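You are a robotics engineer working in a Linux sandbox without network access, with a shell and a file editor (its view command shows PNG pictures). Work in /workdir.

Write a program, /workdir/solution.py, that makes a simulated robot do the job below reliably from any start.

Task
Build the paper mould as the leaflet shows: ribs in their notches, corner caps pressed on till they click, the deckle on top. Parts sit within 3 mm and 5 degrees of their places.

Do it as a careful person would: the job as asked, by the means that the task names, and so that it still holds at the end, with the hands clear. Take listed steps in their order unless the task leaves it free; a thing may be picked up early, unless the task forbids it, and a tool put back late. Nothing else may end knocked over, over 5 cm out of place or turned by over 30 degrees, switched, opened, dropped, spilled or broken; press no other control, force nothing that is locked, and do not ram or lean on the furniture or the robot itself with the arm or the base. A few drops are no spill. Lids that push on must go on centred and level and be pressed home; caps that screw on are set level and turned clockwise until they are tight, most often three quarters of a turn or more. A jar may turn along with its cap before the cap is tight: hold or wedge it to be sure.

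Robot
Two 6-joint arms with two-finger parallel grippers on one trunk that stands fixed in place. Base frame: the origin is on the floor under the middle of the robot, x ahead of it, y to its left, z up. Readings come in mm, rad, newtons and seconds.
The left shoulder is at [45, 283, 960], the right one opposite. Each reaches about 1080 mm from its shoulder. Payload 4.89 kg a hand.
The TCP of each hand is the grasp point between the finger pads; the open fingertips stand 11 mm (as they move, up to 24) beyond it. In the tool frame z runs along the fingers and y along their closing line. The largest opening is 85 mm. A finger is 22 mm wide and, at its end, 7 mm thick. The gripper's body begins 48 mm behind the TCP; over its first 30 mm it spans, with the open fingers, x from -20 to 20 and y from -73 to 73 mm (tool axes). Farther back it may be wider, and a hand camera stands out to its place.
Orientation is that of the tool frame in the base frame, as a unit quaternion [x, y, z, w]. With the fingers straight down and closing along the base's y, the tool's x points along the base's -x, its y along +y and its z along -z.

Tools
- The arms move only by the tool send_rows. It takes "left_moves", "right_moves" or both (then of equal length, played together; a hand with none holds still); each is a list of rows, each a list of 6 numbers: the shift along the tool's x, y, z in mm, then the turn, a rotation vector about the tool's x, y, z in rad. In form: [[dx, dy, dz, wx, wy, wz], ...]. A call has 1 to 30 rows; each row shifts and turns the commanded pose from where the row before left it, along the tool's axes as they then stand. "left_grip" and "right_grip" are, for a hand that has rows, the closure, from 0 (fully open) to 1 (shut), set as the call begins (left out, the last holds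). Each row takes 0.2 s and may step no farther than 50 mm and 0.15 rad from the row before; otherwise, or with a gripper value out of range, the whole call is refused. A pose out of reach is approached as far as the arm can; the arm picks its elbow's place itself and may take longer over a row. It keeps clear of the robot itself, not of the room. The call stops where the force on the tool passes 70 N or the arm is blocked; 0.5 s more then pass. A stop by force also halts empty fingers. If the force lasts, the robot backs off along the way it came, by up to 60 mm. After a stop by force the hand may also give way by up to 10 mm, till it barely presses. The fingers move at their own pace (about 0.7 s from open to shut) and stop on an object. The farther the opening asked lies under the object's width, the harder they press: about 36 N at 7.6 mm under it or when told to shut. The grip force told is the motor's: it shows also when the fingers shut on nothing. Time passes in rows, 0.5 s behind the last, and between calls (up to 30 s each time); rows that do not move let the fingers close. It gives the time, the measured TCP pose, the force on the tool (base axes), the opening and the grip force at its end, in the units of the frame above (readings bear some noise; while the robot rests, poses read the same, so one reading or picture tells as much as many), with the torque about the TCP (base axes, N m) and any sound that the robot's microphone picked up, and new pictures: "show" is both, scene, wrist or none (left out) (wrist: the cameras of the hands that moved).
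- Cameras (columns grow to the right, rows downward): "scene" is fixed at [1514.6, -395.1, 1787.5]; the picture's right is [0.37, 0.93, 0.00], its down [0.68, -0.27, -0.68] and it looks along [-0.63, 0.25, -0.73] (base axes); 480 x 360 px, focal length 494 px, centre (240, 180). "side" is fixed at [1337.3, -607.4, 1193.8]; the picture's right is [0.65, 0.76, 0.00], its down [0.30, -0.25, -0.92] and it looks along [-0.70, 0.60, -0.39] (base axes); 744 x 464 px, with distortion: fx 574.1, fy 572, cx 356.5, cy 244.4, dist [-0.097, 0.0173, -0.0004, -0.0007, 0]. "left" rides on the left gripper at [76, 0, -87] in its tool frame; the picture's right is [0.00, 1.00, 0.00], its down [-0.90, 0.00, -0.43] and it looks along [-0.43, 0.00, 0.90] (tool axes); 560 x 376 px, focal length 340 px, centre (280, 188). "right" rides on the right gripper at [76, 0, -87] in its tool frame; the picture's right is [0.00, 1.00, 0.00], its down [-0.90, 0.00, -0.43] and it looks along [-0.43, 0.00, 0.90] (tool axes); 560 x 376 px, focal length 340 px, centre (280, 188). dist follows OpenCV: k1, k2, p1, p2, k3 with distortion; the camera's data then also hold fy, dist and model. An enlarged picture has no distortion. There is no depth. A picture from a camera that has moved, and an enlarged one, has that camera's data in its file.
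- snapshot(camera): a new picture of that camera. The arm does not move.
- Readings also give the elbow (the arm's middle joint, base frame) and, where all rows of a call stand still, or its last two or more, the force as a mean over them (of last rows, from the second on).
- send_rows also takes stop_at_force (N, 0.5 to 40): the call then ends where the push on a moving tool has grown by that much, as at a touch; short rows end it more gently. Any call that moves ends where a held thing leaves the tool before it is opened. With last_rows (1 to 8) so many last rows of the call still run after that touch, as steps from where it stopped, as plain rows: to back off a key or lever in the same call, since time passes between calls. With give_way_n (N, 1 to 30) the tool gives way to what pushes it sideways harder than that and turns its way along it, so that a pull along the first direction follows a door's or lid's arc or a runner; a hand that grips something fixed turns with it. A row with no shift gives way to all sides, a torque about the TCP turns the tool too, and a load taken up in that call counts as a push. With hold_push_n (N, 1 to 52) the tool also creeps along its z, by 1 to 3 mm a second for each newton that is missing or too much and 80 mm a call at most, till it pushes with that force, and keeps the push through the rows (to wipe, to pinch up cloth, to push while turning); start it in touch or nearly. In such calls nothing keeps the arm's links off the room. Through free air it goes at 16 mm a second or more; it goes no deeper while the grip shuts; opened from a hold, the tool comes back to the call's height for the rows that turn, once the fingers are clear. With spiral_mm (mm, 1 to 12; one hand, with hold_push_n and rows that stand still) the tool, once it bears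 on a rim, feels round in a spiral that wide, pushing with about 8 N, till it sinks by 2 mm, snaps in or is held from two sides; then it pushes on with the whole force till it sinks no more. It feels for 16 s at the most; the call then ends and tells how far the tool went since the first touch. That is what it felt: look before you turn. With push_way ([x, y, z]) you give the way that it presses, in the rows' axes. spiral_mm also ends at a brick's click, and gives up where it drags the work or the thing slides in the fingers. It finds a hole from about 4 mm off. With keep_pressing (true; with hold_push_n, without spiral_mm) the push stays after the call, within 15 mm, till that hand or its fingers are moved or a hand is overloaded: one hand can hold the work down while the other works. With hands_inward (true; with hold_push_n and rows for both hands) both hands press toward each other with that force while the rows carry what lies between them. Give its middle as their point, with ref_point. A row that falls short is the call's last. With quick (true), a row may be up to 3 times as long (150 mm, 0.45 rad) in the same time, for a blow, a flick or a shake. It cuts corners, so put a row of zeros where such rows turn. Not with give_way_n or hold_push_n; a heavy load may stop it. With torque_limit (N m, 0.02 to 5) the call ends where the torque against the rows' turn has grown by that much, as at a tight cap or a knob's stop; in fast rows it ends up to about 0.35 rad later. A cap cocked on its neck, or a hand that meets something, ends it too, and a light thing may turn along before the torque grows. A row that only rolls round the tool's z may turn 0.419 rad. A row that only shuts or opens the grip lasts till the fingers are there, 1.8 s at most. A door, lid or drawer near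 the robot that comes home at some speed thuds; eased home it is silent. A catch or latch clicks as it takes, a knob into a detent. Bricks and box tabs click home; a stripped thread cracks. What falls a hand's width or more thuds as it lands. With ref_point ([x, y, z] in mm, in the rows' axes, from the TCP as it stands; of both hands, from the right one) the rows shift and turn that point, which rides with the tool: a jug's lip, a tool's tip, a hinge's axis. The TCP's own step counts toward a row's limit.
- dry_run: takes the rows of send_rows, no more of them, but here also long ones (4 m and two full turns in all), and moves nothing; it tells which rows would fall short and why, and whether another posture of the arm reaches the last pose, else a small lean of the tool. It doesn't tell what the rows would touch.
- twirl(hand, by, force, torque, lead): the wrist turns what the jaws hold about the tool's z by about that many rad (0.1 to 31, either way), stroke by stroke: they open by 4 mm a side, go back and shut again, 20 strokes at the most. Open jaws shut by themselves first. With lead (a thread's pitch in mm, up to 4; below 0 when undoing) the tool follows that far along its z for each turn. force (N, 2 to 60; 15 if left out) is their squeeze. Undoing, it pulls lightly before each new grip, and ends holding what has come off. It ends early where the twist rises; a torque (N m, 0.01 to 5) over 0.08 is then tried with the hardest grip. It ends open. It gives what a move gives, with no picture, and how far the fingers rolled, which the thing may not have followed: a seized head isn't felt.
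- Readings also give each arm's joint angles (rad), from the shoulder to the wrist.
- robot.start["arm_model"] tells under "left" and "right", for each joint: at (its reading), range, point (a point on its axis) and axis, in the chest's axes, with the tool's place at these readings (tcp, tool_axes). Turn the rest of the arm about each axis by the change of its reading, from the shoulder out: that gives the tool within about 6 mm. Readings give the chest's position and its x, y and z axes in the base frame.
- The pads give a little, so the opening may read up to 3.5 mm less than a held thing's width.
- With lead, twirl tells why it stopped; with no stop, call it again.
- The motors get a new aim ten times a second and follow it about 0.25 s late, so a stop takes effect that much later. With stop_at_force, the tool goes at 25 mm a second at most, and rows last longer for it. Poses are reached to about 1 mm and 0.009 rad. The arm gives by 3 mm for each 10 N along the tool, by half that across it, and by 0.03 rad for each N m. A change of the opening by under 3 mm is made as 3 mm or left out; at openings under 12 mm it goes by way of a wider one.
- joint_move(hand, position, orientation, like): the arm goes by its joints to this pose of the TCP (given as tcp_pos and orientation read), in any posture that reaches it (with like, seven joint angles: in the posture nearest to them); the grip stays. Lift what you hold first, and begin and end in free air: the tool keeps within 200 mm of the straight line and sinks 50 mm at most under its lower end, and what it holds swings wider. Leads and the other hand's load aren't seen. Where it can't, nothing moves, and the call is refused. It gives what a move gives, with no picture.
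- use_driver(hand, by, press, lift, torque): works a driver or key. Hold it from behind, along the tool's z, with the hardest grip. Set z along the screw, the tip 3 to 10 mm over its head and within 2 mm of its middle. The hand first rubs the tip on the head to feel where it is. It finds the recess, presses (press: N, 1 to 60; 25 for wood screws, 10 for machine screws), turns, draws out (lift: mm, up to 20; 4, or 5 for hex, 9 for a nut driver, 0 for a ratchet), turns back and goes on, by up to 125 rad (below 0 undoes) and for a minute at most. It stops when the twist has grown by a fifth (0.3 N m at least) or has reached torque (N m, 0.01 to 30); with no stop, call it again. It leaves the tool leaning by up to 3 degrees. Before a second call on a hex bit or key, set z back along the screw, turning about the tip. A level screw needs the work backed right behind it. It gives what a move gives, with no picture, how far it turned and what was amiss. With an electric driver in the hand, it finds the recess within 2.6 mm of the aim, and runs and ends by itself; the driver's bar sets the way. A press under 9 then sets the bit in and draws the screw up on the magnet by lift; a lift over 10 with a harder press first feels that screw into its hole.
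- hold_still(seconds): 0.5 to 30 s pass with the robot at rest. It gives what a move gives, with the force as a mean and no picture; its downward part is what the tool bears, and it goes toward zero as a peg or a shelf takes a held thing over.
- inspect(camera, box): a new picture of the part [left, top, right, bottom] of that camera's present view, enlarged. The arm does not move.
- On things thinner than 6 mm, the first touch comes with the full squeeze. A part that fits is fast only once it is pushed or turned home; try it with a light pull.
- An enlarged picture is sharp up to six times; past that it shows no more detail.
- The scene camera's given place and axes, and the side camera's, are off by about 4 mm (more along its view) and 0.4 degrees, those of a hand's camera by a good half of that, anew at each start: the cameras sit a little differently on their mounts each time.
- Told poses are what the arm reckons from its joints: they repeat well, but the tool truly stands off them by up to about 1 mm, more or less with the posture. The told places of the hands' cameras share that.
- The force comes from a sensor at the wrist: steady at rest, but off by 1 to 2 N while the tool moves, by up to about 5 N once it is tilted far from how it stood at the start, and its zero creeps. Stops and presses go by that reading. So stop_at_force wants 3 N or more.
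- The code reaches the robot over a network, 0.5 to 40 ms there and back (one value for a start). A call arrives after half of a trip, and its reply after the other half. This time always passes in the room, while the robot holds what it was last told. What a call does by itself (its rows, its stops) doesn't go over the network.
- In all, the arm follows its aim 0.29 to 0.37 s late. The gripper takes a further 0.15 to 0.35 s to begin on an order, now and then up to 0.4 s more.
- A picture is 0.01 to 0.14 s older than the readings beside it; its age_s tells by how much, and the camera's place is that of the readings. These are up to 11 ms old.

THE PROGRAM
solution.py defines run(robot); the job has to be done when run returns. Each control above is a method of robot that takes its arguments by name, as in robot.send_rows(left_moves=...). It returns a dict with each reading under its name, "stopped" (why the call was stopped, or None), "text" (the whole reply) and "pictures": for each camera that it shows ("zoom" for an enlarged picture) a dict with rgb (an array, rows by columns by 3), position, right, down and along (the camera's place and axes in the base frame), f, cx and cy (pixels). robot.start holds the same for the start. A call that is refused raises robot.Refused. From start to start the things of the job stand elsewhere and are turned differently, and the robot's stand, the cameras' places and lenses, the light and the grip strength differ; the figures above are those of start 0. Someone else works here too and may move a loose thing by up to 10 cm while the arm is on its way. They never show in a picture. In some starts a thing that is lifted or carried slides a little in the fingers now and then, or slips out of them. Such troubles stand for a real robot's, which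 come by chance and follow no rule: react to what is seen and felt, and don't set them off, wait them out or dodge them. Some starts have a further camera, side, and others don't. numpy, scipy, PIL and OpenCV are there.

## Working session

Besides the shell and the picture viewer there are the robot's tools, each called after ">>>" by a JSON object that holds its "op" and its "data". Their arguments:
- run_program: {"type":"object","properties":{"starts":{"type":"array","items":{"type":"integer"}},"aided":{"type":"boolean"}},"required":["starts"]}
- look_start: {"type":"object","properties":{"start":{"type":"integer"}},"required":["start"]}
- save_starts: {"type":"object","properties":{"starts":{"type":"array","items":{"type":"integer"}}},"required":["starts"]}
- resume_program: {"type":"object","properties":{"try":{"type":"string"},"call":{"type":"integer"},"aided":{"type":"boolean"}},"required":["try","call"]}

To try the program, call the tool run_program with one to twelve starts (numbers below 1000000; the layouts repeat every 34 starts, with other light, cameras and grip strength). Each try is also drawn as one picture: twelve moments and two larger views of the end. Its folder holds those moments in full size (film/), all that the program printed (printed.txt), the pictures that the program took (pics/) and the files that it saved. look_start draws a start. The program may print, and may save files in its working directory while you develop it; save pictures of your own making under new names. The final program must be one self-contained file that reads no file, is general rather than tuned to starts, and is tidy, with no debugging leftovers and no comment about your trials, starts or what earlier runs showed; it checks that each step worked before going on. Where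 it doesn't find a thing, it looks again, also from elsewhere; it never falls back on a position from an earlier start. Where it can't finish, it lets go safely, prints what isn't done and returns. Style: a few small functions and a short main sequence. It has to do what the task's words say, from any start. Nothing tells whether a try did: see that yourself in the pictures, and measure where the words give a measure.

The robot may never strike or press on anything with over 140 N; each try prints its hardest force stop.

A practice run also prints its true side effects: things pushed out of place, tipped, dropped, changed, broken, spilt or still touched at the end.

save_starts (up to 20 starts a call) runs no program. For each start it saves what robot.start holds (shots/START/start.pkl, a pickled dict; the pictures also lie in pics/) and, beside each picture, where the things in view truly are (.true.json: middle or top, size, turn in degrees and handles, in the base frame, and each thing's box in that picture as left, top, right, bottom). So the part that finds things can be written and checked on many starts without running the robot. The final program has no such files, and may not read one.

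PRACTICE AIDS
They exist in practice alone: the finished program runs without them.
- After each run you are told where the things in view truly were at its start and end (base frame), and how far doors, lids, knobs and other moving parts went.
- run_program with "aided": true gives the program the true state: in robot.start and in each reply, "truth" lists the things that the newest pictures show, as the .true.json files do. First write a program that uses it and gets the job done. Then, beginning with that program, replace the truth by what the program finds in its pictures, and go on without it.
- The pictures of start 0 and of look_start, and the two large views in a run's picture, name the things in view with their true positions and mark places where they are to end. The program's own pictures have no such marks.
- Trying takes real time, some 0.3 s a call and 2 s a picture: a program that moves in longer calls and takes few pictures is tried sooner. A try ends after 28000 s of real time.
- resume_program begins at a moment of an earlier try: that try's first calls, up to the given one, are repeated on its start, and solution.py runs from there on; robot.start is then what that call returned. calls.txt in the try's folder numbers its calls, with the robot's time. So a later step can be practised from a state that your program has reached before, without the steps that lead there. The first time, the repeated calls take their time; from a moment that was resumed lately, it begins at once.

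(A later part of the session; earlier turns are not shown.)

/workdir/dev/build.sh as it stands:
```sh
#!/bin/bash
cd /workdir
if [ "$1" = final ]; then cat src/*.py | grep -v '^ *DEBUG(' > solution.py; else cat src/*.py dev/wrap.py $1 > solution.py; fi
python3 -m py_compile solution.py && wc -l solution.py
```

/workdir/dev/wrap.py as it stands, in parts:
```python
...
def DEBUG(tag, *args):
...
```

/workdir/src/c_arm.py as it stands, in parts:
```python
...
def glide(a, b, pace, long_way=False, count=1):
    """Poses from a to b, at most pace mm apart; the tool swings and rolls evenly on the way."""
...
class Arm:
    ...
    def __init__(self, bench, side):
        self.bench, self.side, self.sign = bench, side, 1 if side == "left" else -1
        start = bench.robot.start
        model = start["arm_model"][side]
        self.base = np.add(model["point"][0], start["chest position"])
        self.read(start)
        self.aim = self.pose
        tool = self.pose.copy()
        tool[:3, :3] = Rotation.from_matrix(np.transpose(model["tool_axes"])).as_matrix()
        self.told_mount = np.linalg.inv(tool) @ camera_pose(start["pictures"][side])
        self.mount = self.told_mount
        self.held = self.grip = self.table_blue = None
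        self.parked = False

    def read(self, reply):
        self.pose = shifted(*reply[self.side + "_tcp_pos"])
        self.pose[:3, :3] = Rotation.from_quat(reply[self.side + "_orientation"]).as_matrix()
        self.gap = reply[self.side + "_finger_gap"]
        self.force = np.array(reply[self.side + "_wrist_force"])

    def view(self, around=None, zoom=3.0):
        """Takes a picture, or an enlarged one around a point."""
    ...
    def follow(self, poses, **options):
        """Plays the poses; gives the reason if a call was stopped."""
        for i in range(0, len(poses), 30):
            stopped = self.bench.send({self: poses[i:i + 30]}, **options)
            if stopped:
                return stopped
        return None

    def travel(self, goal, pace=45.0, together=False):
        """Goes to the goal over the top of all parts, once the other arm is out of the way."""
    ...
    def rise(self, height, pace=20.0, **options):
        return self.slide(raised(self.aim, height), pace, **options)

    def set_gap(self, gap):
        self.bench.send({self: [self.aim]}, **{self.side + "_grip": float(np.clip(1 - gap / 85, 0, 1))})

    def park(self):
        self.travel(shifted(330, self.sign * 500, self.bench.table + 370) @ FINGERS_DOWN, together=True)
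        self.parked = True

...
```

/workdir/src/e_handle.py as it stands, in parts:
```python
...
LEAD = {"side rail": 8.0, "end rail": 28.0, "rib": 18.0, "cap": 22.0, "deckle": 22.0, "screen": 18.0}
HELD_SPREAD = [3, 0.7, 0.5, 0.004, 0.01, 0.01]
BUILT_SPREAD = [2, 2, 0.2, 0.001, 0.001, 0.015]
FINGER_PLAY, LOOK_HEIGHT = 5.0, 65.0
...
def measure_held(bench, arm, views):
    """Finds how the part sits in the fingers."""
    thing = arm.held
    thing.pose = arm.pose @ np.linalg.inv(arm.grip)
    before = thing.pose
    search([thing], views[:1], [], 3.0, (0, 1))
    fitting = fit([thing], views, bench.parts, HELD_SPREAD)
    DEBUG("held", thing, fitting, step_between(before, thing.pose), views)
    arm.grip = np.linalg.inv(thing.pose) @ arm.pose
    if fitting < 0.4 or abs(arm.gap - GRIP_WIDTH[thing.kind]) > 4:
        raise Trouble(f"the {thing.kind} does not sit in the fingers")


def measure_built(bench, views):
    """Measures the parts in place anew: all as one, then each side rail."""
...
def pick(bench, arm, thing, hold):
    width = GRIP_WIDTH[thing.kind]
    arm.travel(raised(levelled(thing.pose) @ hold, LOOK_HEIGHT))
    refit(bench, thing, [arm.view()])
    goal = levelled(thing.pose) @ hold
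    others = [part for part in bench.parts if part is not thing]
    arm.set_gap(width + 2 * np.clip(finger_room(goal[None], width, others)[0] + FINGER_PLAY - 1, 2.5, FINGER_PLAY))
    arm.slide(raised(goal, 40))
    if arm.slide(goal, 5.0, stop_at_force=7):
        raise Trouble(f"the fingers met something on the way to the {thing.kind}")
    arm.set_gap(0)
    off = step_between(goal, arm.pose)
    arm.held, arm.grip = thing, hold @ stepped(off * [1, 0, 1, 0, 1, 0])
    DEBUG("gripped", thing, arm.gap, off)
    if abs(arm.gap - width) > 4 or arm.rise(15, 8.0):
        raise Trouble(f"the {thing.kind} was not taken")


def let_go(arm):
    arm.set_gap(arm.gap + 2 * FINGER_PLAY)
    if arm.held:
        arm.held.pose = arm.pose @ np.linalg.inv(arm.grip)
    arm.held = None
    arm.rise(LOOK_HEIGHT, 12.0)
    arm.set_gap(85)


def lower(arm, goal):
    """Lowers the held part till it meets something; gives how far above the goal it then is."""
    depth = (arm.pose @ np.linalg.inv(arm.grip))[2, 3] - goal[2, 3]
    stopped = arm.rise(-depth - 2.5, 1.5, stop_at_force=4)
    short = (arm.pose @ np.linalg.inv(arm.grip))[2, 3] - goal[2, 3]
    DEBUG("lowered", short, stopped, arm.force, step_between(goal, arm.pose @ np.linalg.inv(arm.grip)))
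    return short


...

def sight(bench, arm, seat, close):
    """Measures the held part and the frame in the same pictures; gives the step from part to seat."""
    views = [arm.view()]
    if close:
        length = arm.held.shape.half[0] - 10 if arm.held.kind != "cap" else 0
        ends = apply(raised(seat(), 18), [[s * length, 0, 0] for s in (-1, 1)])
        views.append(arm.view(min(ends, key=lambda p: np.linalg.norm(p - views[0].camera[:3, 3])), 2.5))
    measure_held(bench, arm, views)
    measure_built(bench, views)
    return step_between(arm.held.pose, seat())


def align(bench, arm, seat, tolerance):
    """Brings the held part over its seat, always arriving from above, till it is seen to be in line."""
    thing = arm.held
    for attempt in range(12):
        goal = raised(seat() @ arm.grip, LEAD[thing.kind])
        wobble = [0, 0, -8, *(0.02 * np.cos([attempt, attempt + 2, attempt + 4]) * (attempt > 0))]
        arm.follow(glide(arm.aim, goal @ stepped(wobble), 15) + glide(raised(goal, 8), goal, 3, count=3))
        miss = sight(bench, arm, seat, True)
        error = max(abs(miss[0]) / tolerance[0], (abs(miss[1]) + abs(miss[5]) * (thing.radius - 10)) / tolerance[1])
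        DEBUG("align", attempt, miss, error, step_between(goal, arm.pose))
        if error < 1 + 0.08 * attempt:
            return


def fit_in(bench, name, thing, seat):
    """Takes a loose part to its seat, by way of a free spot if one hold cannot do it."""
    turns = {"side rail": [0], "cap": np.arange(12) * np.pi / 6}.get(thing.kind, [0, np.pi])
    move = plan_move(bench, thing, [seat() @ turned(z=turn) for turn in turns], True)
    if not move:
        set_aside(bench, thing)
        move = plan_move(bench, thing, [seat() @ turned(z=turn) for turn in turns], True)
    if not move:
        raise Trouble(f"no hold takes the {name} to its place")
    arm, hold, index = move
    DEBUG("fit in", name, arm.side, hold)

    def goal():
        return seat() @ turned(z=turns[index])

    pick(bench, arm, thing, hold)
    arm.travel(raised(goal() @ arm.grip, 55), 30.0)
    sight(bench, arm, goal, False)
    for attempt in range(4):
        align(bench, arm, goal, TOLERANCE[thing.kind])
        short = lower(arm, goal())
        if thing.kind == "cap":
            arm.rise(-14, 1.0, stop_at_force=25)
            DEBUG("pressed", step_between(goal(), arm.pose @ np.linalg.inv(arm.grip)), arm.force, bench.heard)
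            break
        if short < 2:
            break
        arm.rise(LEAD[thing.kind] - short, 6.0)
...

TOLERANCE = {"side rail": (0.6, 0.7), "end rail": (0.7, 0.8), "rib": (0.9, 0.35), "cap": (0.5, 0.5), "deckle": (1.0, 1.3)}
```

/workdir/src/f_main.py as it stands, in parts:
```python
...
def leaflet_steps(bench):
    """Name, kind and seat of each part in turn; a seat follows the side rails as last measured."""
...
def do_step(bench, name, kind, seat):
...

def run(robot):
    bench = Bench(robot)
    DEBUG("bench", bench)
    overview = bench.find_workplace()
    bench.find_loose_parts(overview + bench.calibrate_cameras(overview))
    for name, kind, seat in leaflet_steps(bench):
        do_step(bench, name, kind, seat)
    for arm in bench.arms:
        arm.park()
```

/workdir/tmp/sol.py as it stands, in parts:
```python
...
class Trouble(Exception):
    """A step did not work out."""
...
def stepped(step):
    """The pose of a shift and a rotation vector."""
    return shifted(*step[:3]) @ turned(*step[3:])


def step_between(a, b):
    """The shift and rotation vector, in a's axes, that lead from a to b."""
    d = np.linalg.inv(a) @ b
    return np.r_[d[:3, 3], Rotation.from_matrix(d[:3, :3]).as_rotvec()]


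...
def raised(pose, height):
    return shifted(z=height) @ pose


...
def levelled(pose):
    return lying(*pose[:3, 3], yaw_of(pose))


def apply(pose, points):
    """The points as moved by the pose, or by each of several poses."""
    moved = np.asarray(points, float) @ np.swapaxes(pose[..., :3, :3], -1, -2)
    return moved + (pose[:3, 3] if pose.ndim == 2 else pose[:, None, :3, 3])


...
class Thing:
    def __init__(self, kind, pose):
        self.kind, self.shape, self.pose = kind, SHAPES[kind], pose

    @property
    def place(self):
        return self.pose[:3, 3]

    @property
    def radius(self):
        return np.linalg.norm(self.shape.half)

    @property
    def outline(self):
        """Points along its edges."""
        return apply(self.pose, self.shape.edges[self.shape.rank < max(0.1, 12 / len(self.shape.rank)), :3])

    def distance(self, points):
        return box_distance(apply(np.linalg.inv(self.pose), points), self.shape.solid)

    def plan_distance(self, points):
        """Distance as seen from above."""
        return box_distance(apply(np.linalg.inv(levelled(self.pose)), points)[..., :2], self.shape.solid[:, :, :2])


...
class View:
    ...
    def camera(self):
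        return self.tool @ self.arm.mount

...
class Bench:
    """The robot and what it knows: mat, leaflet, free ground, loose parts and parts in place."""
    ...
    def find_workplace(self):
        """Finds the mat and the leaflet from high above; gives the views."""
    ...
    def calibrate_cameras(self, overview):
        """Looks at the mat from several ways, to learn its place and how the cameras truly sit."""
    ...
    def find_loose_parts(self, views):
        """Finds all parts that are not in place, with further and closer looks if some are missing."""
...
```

```bash
cd /workdir && python3 - <<'E'
p='/workdir/src/e_handle.py'; s=open(p).read()
a=s.index("def sight("); b=s.index("def fit_in(")
s=s[:a]+'''def sight(bench, arm, seat, close):
    """Measures the held part and the frame in the same pictures."""
    views = [arm.view()]
    if close:
        length = arm.held.shape.half[0] - 10 if arm.held.kind != "cap" else 0
        ends = apply(raised(seat(), 18), [[s * length, 0, 0] for s in (-1, 1)])
        views.append(arm.view(min(ends, key=lambda p: np.linalg.norm(p - views[0].camera[:3, 3])), 2.5))
    measure_held(bench, arm, views)
    measure_built(bench, views)


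def misfit(arm, seat):
    """The level step from the held part to its seat, and its size in parts of what is allowed."""
    miss = step_between(levelled(arm.load), seat) * [1, 1, 0, 0, 0, 1]
    along, across = TOLERANCE[arm.held.kind]
    return miss, max(abs(miss[0]) / along, (abs(miss[1]) + abs(miss[5]) * (arm.held.radius - 8)) / across)


def align(bench, arm, seat):
    """Brings the held part over its seat, always arriving the same way, till it is seen to be in line."""
    trim = np.zeros(6)
    for attempt in range(20):
        aim = raised(seat() @ stepped(trim), LEAD[arm.held.kind]) @ arm.grip
        if arm.follow(glide(arm.aim, aim @ stepped(APPROACH), 15) + [raised(aim, h) for h in (9, 6, 3, 0)]):
            raise Trouble(f"the {arm.held.kind} was lost over its place")
        miss, size = misfit(arm, seat())
        trim += 0.7 * miss
        DEBUG("settle", attempt, miss, size)
        if size < 1 + 0.05 * attempt or attempt == 0:
            sight(bench, arm, seat, True)
            DEBUG("align", attempt, *misfit(arm, seat()))
            if misfit(arm, seat())[1] < 1 + 0.05 * attempt:
                return


'''+s[b:]
s=s.replace("align(bench, arm, goal, TOLERANCE[thing.kind])","align(bench, arm, goal)")
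s=s.replace('''

TOLERANCE = {"side rail": (0.6, 0.7), "end rail": (0.7, 0.8), "rib": (0.9, 0.35), "cap": (0.5, 0.5), "deckle": (1.0, 1.3)}
''','')
s=s.replace('''HELD_SPREAD =''','''TOLERANCE = {"side rail": (0.4, 0.5), "end rail": (0.5, 0.6), "rib": (0.7, 0.3), "cap": (0.35, 0.35), "deckle": (0.8, 1.0)}
APPROACH = [0, -4, -11, 0, 0, -0.03]
HELD_SPREAD =''')
s=s.replace("arm.pose @ np.linalg.inv(arm.grip)","arm.load").replace("(arm.load)[2, 3]","arm.load[2, 3]")
s=s.replace("    arm.held, arm.grip = thing, hold @ stepped(off * [1, 0, 1, 0, 1, 0])\n","    arm.held, arm.grip, arm.origin = thing, hold @ stepped(off * [1, 0, 1, 0, 1, 0]), goal\n")
s=s.replace('''def lower(arm, goal):''','''def put_back(arm):
    """Sets what the hand still holds down where it came from, and opens the hand."""
    if arm.held and arm.gap > 3:
        arm.travel(raised(arm.origin, 30), 25.0)
        arm.rise(-33, 1.5, stop_at_force=4)
    let_go(arm)


def lower(arm, goal):''')
s=s.replace('''    arm.set_gap(arm.gap + 2 * FINGER_PLAY)
''','''    arm.set_gap(min(arm.gap + 2 * FINGER_PLAY, 85))
''')
open(p,'w').write(s)
p='/workdir/src/c_arm.py'; s=open(p).read()
s=s.replace("self.held = self.grip = self.table_blue = None","self.held = self.grip = self.origin = self.table_blue = None")
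s=s.replace('''    def read(self, reply):''','''    @property
    def load(self):
        """The pose of the held part."""
        return self.pose @ np.linalg.inv(self.grip)

    def read(self, reply):''')
open(p,'w').write(s)
p='/workdir/src/f_main.py'; s=open(p).read()
a=s.index("def run(robot)")
s=s[:a]+'''def take_stock(bench):
    """After a setback: frees the hands and finds out anew where everything is."""
    for arm in bench.arms:
        if not arm.parked:
            put_back(arm)
    bench.find_loose_parts([])


def run(robot):
    bench = Bench(robot)
    DEBUG("bench", bench)
    overview = bench.find_workplace()
    bench.find_loose_parts(overview + bench.calibrate_cameras(overview))
    for name, kind, seat in leaflet_steps(bench):
        for attempt in range(4):
            try:
                do_step(bench, name, kind, seat)
                break
            except Trouble as trouble:
                DEBUG("TROUBLE", trouble)
                take_stock(bench)
        else:
            return
    for arm in bench.arms:
        arm.park()
'''
open(p,'w').write(s)
E
dev/build.sh
```

```text
1332 solution.py
```

>>> {"op": "run_program", "data": {"starts": [0,3]}}

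```text
start 0: the program ran to its end; ended at 239 s after 152 calls; force stops 0; side effects: none; picture: runs/013_start0/film.png
truly, at the start (base frame, mm): labelled side rail middle [650.0, -49.0, 759.0], turned 0.0 degrees; plain side rail middle [685.0, -174.0, 757.0], turned -178.0 degrees; end rail middle [490.0, -113.0, 751.0], turned 15.0 degrees; end rail middle [426.0, -101.0, 751.0], turned 0.0 degrees; mould rib middle [637.0, -121.0, 747.0], turned 85.0 degrees; mould rib middle [745.0, 102.0, 749.0], turned -162.0 degrees; mould rib middle [883.0, -118.0, 747.0], turned -14.0 degrees; mould rib middle [968.0, -133.0, 747.0], turned -154.0 degrees; wire screen middle [350.0, 85.0, 757.0], turned -5.0 degrees; deckle frame middle [912.0, 69.0, 746.0], turned -1.0 degrees; corner cap middle [343.0, -36.0, 748.0], turned 53.0 degrees; corner cap middle [656.0, -4.0, 750.0], turned -149.0 degrees; corner cap middle [383.0, -116.0, 748.0], turned -163.0 degrees; corner cap middle [621.0, 67.0, 750.0], turned -63.0 degrees; mould leaflet middle [694.0, 328.0, 873.0], turned 8.0 degrees
truly, at the end (base frame, mm): labelled side rail middle [651.0, -49.0, 759.0], turned 0.0 degrees; plain side rail middle [746.0, -152.0, 757.0], turned -178.0 degrees; end rail middle [490.0, -113.0, 751.0], turned 15.0 degrees; end rail middle [426.0, -101.0, 751.0], turned 0.0 degrees; mould rib middle [637.0, -121.0, 747.0], turned 85.0 degrees; mould rib middle [702.0, 149.0, 747.0], turned -94.0 degrees; mould rib middle [883.0, -118.0, 747.0], turned -14.0 degrees; mould rib middle [968.0, -133.0, 747.0], turned -154.0 degrees; wire screen middle [350.0, 85.0, 757.0], turned -5.0 degrees; deckle frame middle [912.0, 69.0, 746.0], turned -1.0 degrees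; corner cap middle [343.0, -36.0, 748.0], turned 53.0 degrees; corner cap middle [734.0, -109.0, 748.0], turned -149.0 degrees; corner cap middle [383.0, -116.0, 748.0], turned -163.0 degrees; corner cap middle [493.0, 35.0, 748.0], turned -83.0 degrees; paint pan middle [1110.0, 104.0, 747.0], turned -3.0 degrees; paint pan middle [1110.0, 26.0, 747.0], turned -2.0 degrees
^^^^^^^^^^^^^^^^^^^^^^
  File "solution.py", line 660, in travel
    stopped = self.follow(self.route(goal, self.bench.table + 80, pace))
                          ~~~~~~~~~~^^^^^^^^^^^^^^^^^^^^^^^^^^^^^^^^^^^
  File "solution.py", line 640, in route
    raise Trouble(f"the {self.side} arm finds no way to {goal[:3, 3].round()}")
<run_path>.Trouble: the left arm finds no way to [ 330.  500. 1109.]

start 3: the program ran to its end; ended at 205 s after 120 calls; force stops 0; side effects: none; picture: runs/013_start3/film.png
truly, at the start (base frame, mm): labelled side rail middle [700.0, -99.0, 759.0], turned 0.0 degrees; plain side rail middle [695.0, -195.0, 757.0], turned -178.0 degrees; end rail middle [532.0, -150.0, 751.0], turned 1.0 degrees; end rail middle [459.0, -158.0, 751.0], turned -9.0 degrees; mould rib middle [754.0, -22.0, 749.0], turned -124.0 degrees; mould rib middle [630.0, 2.0, 749.0], turned -152.0 degrees; mould rib middle [899.0, -217.0, 747.0], turned -118.0 degrees; mould rib middle [1083.0, -202.0, 747.0], turned 141.0 degrees; wire screen middle [412.0, 32.0, 757.0], turned -3.0 degrees; deckle frame middle [1006.0, 47.0, 746.0], turned 19.0 degrees; corner cap middle [570.0, -134.0, 748.0], turned 4.0 degrees; corner cap middle [656.0, -244.0, 748.0], turned -39.0 degrees; corner cap middle [648.0, -155.0, 748.0], turned 22.0 degrees; corner cap middle [356.0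, -135.0, 748.0], turned 110.0 degrees; mould leaflet middle [596.0, 260.0, 873.0], turned -7.0 degrees
truly, at the end (base frame, mm): labelled side rail middle [700.0, -100.0, 759.0], turned -1.0 degrees; plain side rail middle [695.0, -195.0, 757.0], turned -178.0 degrees; end rail middle [532.0, -150.0, 751.0], turned 1.0 degrees; end rail middle [459.0, -158.0, 751.0], turned -9.0 degrees; mould rib middle [864.0, -61.0, 747.0], turned -169.0 degrees; mould rib middle [639.0, 98.0, 747.0], turned -85.0 degrees; mould rib middle [899.0, -217.0, 747.0], turned -118.0 degrees; mould rib middle [1083.0, -202.0, 747.0], turned 141.0 degrees; wire screen middle [412.0, 32.0, 757.0], turned -3.0 degrees; deckle frame middle [1006.0, 47.0, 746.0], turned 19.0 degrees; corner cap middle [570.0, -134.0, 748.0], turned 4.0 degrees; corner cap middle [656.0, -244.0, 748.0], turned -39.0 degrees; corner cap middle [648.0, -155.0, 748.0], turned 22.0 degrees; corner cap middle [356.0, -135.0, 748.0], turned 110.0 degrees; paint pan middle [1160.0, 54.0, 747.0], turned -3.0 degrees; paint pan middle [1160.0, -24.0, 747.0], turned -2.0 degrees
^^^^^^^^^^^^^^^^^^^^^^
  File "solution.py", line 660, in travel
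    stopped = self.follow(self.route(goal, self.bench.table + 80, pace))
                          ~~~~~~~~~~^^^^^^^^^^^^^^^^^^^^^^^^^^^^^^^^^^^
  File "solution.py", line 640, in route
    raise Trouble(f"the {self.side} arm finds no way to {goal[:3, 3].round()}")
<run_path>.Trouble: the left arm finds no way to [ 330.  500. 1108.]
```

```bash
cd /workdir && wc -l src/*.py && cat src/a_geom.py src/c_arm.py
```

```text
  208 src/a_geom.py
  163 src/b_fit.py
  147 src/b_gfind.py
  171 src/c_arm.py
  163 src/d_bench.py
  250 src/e_handle.py
  177 src/f_main.py
 1279 total
"""Builds the paper mould: two side rails, two end rails, four ribs, screen, four caps, deckle.

All parts are found with the hand cameras. Before a part is set down, it and its seat are measured
in the same pictures, so that the errors of arm and camera cancel. Units: mm, rad, N.
"""
import itertools
from functools import partial

import cv2
import numpy as np
from scipy.spatial.transform import Rotation

UP = np.array([0.0, 0.0, 1.0])


class Trouble(Exception):
    """A step did not work out."""


# ---------------------------------------------------------------- poses (4 x 4 matrices)

def shifted(x=0.0, y=0.0, z=0.0):
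    pose = np.eye(4)
    pose[:3, 3] = x, y, z
    return pose


def turned(x=0.0, y=0.0, z=0.0):
    pose = np.eye(4)
    pose[:3, :3] = Rotation.from_rotvec([x, y, z]).as_matrix()
    return pose


def stepped(step):
    """The pose of a shift and a rotation vector."""
    return shifted(*step[:3]) @ turned(*step[3:])


def step_between(a, b):
    """The shift and rotation vector, in a's axes, that lead from a to b."""
    d = np.linalg.inv(a) @ b
    return np.r_[d[:3, 3], Rotation.from_matrix(d[:3, :3]).as_rotvec()]


def lying(x, y, z, yaw):
    return shifted(x, y, z) @ turned(z=yaw)


def raised(pose, height):
    return shifted(z=height) @ pose


def yaw_of(pose):
    return np.arctan2(pose[1, 0], pose[0, 0])


def levelled(pose):
    return lying(*pose[:3, 3], yaw_of(pose))


def apply(pose, points):
    """The points as moved by the pose, or by each of several poses."""
    moved = np.asarray(points, float) @ np.swapaxes(pose[..., :3, :3], -1, -2)
    return moved + (pose[:3, 3] if pose.ndim == 2 else pose[:, None, :3, 3])


def unit(v):
    return v / np.maximum(np.linalg.norm(v, axis=-1, keepdims=True), 1e-9)


FINGERS_DOWN = turned(y=np.pi)


# ---------------------------------------------------------------- shapes of the parts

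def box(x0, x1, y0, y1, z0, z1):
    return np.array([[x0, y0, z0], [x1, y1, z1]], float)


def box_distance(points, boxes):
    """Distance of each point to the nearest box, negative inside."""
    out = np.maximum(boxes[:, 0] - points[..., None, :], points[..., None, :] - boxes[:, 1])
    return (np.linalg.norm(np.maximum(out, 0), axis=-1) + np.minimum(out.max(-1), 0)).min(-1)


class Shape:
    """A solid made of boxes and upright posts (x, y, radius, foot, top), with rims (x, y, z, radius).

    Its origin is under its middle and its length lies along x.
    """

    def __init__(self, boxes=(), posts=(), rims=()):
        self.posts = list(posts)
        self.boxes = np.array(boxes, float).reshape(-1, 2, 3)
        cores = [box(x - r, x + r, y - r, y + r, z0, z1) for x, y, r, z0, z1 in posts]
        self.solid = np.array(list(boxes) + cores)
        self.half = np.abs(self.solid[:, :, :2]).max((0, 1))
        edges = [self._box_edges(b) for b in self.boxes] + [self._rim_edges(*rim) for rim in rims]
        self.edges = np.vstack(edges)
        self.rank = (np.arange(len(self.edges)) * 0.618034) % 1

    def _box_edges(self, b):
        """Points and directions, a millimetre apart, where this box gives the solid an edge."""
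        found = []
        for axis, i, j in itertools.product(range(3), (0, 1), (0, 1)):
            u, v = (axis + 1) % 3, (axis + 2) % 3
            along = np.arange(b[0, axis] + 1, b[1, axis] - 0.9)
            edge = np.zeros((len(along), 6))
            edge[:, axis], edge[:, u], edge[:, v], edge[:, 3 + axis] = along, b[i, u], b[j, v], 1
            around = [s * np.eye(3)[u] + t * np.eye(3)[v] for s in (-0.1, 0.1) for t in (-0.1, 0.1)]
            filled = sum(box_distance(edge[:, :3] + d, self.boxes) <= 0 for d in around)
            found.append(edge[filled == 1])
        return np.vstack(found)

    @staticmethod
    def _rim_edges(x, y, z, radius):
        a = np.linspace(0, 2 * np.pi, int(12 * radius), endpoint=False)
        c, s = np.cos(a), np.sin(a)
        return np.c_[x + radius * c, y + radius * s, z + 0 * a, -s, c, 0 * a]

    def outline(self, eye, density):
        """That share of the edge points, with the flanks and near feet of the posts as seen from the eye."""
        found = [self.edges[self.rank < density]]
        for x, y, radius, z0, z1 in self.posts:
            to_eye = eye[:2] - (x, y)
            off = np.linalg.norm(to_eye)
            if off > 4 * radius:
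                foot = self._rim_edges(x, y, z0, radius)[::int(np.ceil(1.5 / density))]
                found.append(foot[(foot[:, :2] - (x, y)) @ to_eye > 0.3 * radius * off])
                z = np.arange(z0 + 1, z1 - 0.5, 0.7 / min(density, 1))
                for side in (-1, 1):
                    a = np.arctan2(to_eye[1], to_eye[0]) + side * np.arccos(radius / off)
                    flank = np.tile([x + radius * np.cos(a), y + radius * np.sin(a), 0, 0, 0, 1], (len(z), 1))
                    flank[:, 2] = z
                    found.append(flank)
        return np.vstack(found)


PIN_X, PIN_Y = 94.0, 69.0
CORNERS = [(sx * PIN_X, sy * PIN_Y) for sx in (-1, 1) for sy in (-1, 1)]
NOTCHES = (-51.0, -17.0, 17.0, 51.0)
NOTCH_FLOOR, FRAME_HEIGHT, PIN_TOP, SCREEN_THICKNESS = 8.0, 22.0, 34.0, 2.5
MAT_THICKNESS, REST_HEIGHT = 2.0, 16.0


def side_rail_shape():
    """Its notches open towards +y."""
    cuts = [-82.5] + [x + d for x in NOTCHES for d in (-4.4, 4.4)] + [82.5]
    teeth = [box(a, b, -1, 11, NOTCH_FLOOR, 22) for a, b in zip(cuts[::2], cuts[1::2])]
    body = [box(-82.5, 82.5, -11, -1, 0, 22), box(-82.5, 82.5, -1, 11, 0, NOTCH_FLOOR),
            box(-105, -82.5, -11, 11, 0, 11), box(82.5, 105, -11, 11, 0, 11)]
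    return Shape(body + teeth, posts=[(x, 0, 3, 11, 31) for x in (-PIN_X, PIN_X)],
                 rims=[(x, 0, PIN_TOP, 1.8) for x in (-PIN_X, PIN_X)])


SHAPES = {
    "mat": Shape([box(-125, 125, -100, 100, MAT_THICKNESS - 0.7, MAT_THICKNESS)]),
    "screen": Shape([box(-105, 105, -80, 80, 0, SCREEN_THICKNESS)],
                    rims=[(x, y, SCREEN_THICKNESS, 3.5) for x, y in CORNERS]),
    "deckle": Shape([box(-105, 105, -80, -58, 0, 13), box(-105, 105, 58, 80, 0, 13),
                     box(-105, -83, -58, 58, 0, 13), box(83, 105, -58, 58, 0, 13)],
                    rims=[(x, y, 13, 7.5) for x, y in CORNERS]),
    "side rail": side_rail_shape(),
    "end rail": Shape([box(-80, 80, -11, 11, 11, 22), box(-57.5, 57.5, -11, 11, 0, 11)],
                      rims=[(x, 0, 22, 3.5) for x in (-PIN_Y, PIN_Y)]),
    "rib": Shape([box(-68.5, 68.5, -4, 4, 0, 14)]),
    "cap": Shape(posts=[(0, 0, 6.5, 0, 11)], rims=[(0, 0, 15.5, 4.0)]),
}


class Thing:
    def __init__(self, kind, pose):
        self.kind, self.shape, self.pose = kind, SHAPES[kind], pose

    @property
    def place(self):
        return self.pose[:3, 3]

    @property
    def radius(self):
        return np.linalg.norm(self.shape.half)

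    @property
    def outline(self):
        """Points along its edges."""
        return apply(self.pose, self.shape.edges[self.shape.rank < max(0.1, 12 / len(self.shape.rank)), :3])

    def distance(self, points):
        return box_distance(apply(np.linalg.inv(self.pose), points), self.shape.solid)

    def plan_distance(self, points):
        """Distance as seen from above."""
        return box_distance(apply(np.linalg.inv(levelled(self.pose)), points)[..., :2], self.shape.solid[:, :, :2])


def fingertip_reach(gap):
    """How far the fingertips stand beyond the TCP at this opening."""
    return np.interp(gap, [0, 22, 34, 50, 68, 85], [24, 24, 23, 20.6, 16.7, 11])


def finger_boxes(gap):
    """Pads, finger backs and knuckles in the tool's frame."""
    tip, y = fingertip_reach(gap), gap / 2
    one = np.array([box(-11, 11, y, y + 8, tip - 38, tip), box(-8, 8, y, y + 15, tip - 44, tip - 5),
                    box(-15, 15, y, y + 29, -60, tip - 40)])
    other = one.copy()
    other[:, :, 1] = -one[:, ::-1, 1]
    return np.vstack([one, other])


# ---------------------------------------------------------------- the arms

UPPER_ARM, FOREARM, WRIST_OFFSET, WRIST_LINK, HAND_LENGTH = 425.0, 392.0, 134.0, 100.0, 242.0
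ROLL_LIMIT = 2.95
HAND_BALLS = np.array([[0, 0, -190, 48], [0, 0, -130, 45], [0, 45, -60, 26], [0, -45, -60, 26],
                       [76, 0, -92, 26], [0, 45, -5, 18], [0, -45, -5, 18]], float)
STILL = [0.0] * 6


def glide(a, b, pace, long_way=False, count=1):
    """Poses from a to b, at most pace mm apart; the tool swings and rolls evenly on the way."""
    axis = np.cross(a[:3, 2], b[:3, 2])
    swing = unit(axis) * np.arctan2(np.linalg.norm(axis), a[:3, 2] @ b[:3, 2])
    roll = yaw_of(np.linalg.inv(turned(*swing) @ a) @ b)
    roll -= long_way * np.copysign(2 * np.pi, roll)
    way = b[:3, 3] - a[:3, 3]
    count = max(count, int(np.ceil(np.linalg.norm(way) / pace)),
                int(np.ceil((abs(roll) + np.linalg.norm(swing)) / min(0.14, max(pace, 12) / 200))))
    t = np.arange(1, count + 1)[:, None] / count
    poses = np.tile(np.eye(4), (count, 1, 1))
    poses[:, :3, :3] = (Rotation.from_rotvec(t * swing) * Rotation.from_matrix(a[:3, :3])
                        * Rotation.from_rotvec(t * roll * UP)).as_matrix()
    poses[:, :3, 3] = a[:3, 3] + t * way
    return list(poses)


class Arm:
    """One arm: its readings, the pose it was last told (aim), its camera and its reach."""

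    def __init__(self, bench, side):
        self.bench, self.side, self.sign = bench, side, 1 if side == "left" else -1
        start = bench.robot.start
        model = start["arm_model"][side]
        self.base = np.add(model["point"][0], start["chest position"])
        self.read(start)
        self.aim = self.pose
        tool = self.pose.copy()
        tool[:3, :3] = Rotation.from_matrix(np.transpose(model["tool_axes"])).as_matrix()
        self.told_mount = np.linalg.inv(tool) @ camera_pose(start["pictures"][side])
        self.mount = self.told_mount
        self.held = self.grip = self.origin = self.table_blue = None
        self.parked = False

    @property
    def load(self):
        """The pose of the held part."""
        return self.pose @ np.linalg.inv(self.grip)

    def read(self, reply):
        self.pose = shifted(*reply[self.side + "_tcp_pos"])
        self.pose[:3, :3] = Rotation.from_quat(reply[self.side + "_orientation"]).as_matrix()
        self.gap = reply[self.side + "_finger_gap"]
        self.force = np.array(reply[self.side + "_wrist_force"])

    def view(self, around=None, zoom=3.0):
        """Takes a picture, or an enlarged one around a point."""
        robot = self.bench.robot
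        if around is None:
            picture = robot.snapshot(camera=self.side)["pictures"][self.side]
        else:
            whole = View(robot.start["pictures"][self.side], self)
            half = np.rint(whole.size / zoom / 2)
            middle = np.rint(np.clip(whole.project(around), half, whole.size - half))
            frame = [int(v) for v in np.r_[middle - half, middle + half]]
            picture = robot.inspect(camera=self.side, box=frame)["pictures"]["zoom"]
        self.pose = self.pose.copy()
        self.pose[:3, :3] = (camera_pose(picture) @ np.linalg.inv(self.told_mount))[:3, :3]
        return View(picture, self)

    def posture(self, poses):
        """For each pose: spare reach, the last joint's angle, and the arm as balls (x, y, z, radius)."""
        poses = np.asarray(poses)
        ahead, back = poses[:, :3, 2], -poses[:, :3, 0]
        wrist = poses[:, :3, 3] - HAND_LENGTH * ahead - self.base
        inward = -self.sign * WRIST_OFFSET
        heading = (np.arctan2(wrist[:, 1], wrist[:, 0])
                   - np.arcsin(np.clip(inward / np.hypot(wrist[:, 0], wrist[:, 1]), -1, 1)))
        out = np.c_[np.cos(heading), np.sin(heading), 0 * heading]
        across = np.cross(UP, out)
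        link = unit(np.cross(ahead, across))
        roll = np.arctan2((np.cross(link, back) * ahead).sum(1), (link * back).sum(1))
        end = wrist - WRIST_LINK * link - inward * across
        forward, span = (end * out).sum(1), np.linalg.norm(end, axis=1)
        lift = np.arctan2(end[:, 2], forward) + np.arccos(np.clip(
            (UPPER_ARM ** 2 + span ** 2 - FOREARM ** 2) / (2 * UPPER_ARM * span), -1, 1))
        elbow = UPPER_ARM * (np.cos(lift)[:, None] * out + np.sin(lift)[:, None] * UP)
        joints = [(elbow + (end - elbow) * t, 50) for t in (0.2, 0.4, 0.6, 0.8)]
        joints += [(end, 62), (end + inward * across, 58), (wrist, 55)]
        balls = [np.c_[self.base + centre, np.full(len(poses), radius)] for centre, radius in joints]
        balls += [np.c_[poses[:, :3] @ np.r_[ball[:3], 1], np.full(len(poses), ball[3])] for ball in HAND_BALLS]
        spare = np.minimum(UPPER_ARM + FOREARM - span, np.minimum(span - 150, forward - 60))
        return spare, roll, np.stack(balls, 1)

    def can_take(self, poses, spare=10.0):
        """Which of these poses are in reach, with the arm clear of the leaflet and of what lies about."""
        left, roll, balls = self.posture(poses)
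        low = (balls[:, :-2, 2] - balls[:, :-2, 3]).min(1) < self.bench.table + 12
        gap = (self.bench.leaflet_gap(balls[..., :3]) - balls[..., 3]).min(1)
        if self.held:
            load = Thing(self.held.kind, np.linalg.inv(self.grip)).outline
            gap = np.minimum(gap, self.bench.leaflet_gap(apply(np.asarray(poses), load)).min(1))
        return (left > spare) & (np.abs(roll) < ROLL_LIMIT) & ~low & (gap > 6)

    def route(self, goal, height, pace):
        """Poses that lead up to at least this TCP height, across, and down to the goal."""
        start = self.aim
        for level, tuck in itertools.product((height, height + 70, self.bench.table + 330), (0, 120, 240)):
            stops = [raised(p, max(0, level - p[2, 3])) for p in (start, goal)]
            if tuck:
                inward = unit((self.base - (start[:3, 3] + goal[:3, 3]) / 2) * [1, 1, 0]) * tuck
                stops[1:1] = [shifted(*inward) @ p for p in stops]
            stops = [start] + stops + [goal]
            for long_way in (False, True):
                legs = [(a, b, long_way and i == len(stops) // 2 - 1)
                        for i, (a, b) in enumerate(zip(stops, stops[1:]))]
                poses = [p for a, b, way in legs if way or not np.allclose(a, b) for p in glide(a, b, pace, way)]
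                rolls = self.posture([start] + poses)[1]
                if not poses or (self.can_take(poses, 3)[1:].all() and np.abs(np.diff(rolls)).max() < 1):
                    return poses
        raise Trouble(f"the {self.side} arm finds no way to {goal[:3, 3].round()}")

    def rows(self, poses):
        steps = [step_between(a, b) for a, b in zip([self.aim] + poses, poses)]
        return [[float(v) for v in step] for step in steps]

    def follow(self, poses, **options):
        """Plays the poses; gives the reason if a call was stopped."""
        for i in range(0, len(poses), 30):
            stopped = self.bench.send({self: poses[i:i + 30]}, **options)
            if stopped:
                return stopped
        return None

    def travel(self, goal, pace=45.0, together=False):
        """Goes to the goal over the top of all parts, once the other arm is out of the way."""
        for other in self.bench.arms:
            if other is not self and not other.parked and not together:
                other.park()
        self.parked = False
        stopped = self.follow(self.route(goal, self.bench.table + 80, pace))
        if stopped:
            raise Trouble(f"the {self.side} arm was stopped on its way: {stopped}")

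    def slide(self, goal, pace=20.0, **options):
        return self.follow(glide(self.aim, goal, pace), **options)

    def rise(self, height, pace=20.0, **options):
        return self.slide(raised(self.aim, height), pace, **options)

    def set_gap(self, gap):
        self.bench.send({self: [self.aim]}, **{self.side + "_grip": float(np.clip(1 - gap / 85, 0, 1))})

    def park(self):
        self.travel(shifted(330, self.sign * 500, self.bench.table + 370) @ FINGERS_DOWN, together=True)
        self.parked = True

    def outlook(self, point, distance, towards=UP):
        """The best pose from which the camera sees the point from about this way, and its cost."""
        looks = []
        for lean, way, roll in itertools.product((0, 0.2, 0.44, 0.7), range(8), range(12)):
            if lean or not way:
                camera = turned(*(lean * np.array([np.cos(way * np.pi / 4), np.sin(way * np.pi / 4), 0])))
                looks.append(camera @ turned(z=roll * np.pi / 6) @ FINGERS_DOWN @ shifted(z=-distance))
        looks = shifted(*point) @ turned(*np.cross(UP, towards)) @ np.array(looks)
        poses = looks @ np.linalg.inv(self.mount)
        change = Rotation.from_matrix(self.aim[:3, :3].T @ poses[:, :3, :3]).magnitude()
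        cost = np.arccos(np.clip(-looks[:, :3, 2] @ towards, -1, 1)) + 0.08 * change + 0.4 * (1 + poses[:, 2, 2])
        cost[~self.can_take(poses, 15) | (poses[:, 2, 3] < self.bench.table + 85)] = np.inf
        return poses[cost.argmin()], cost.min()
```

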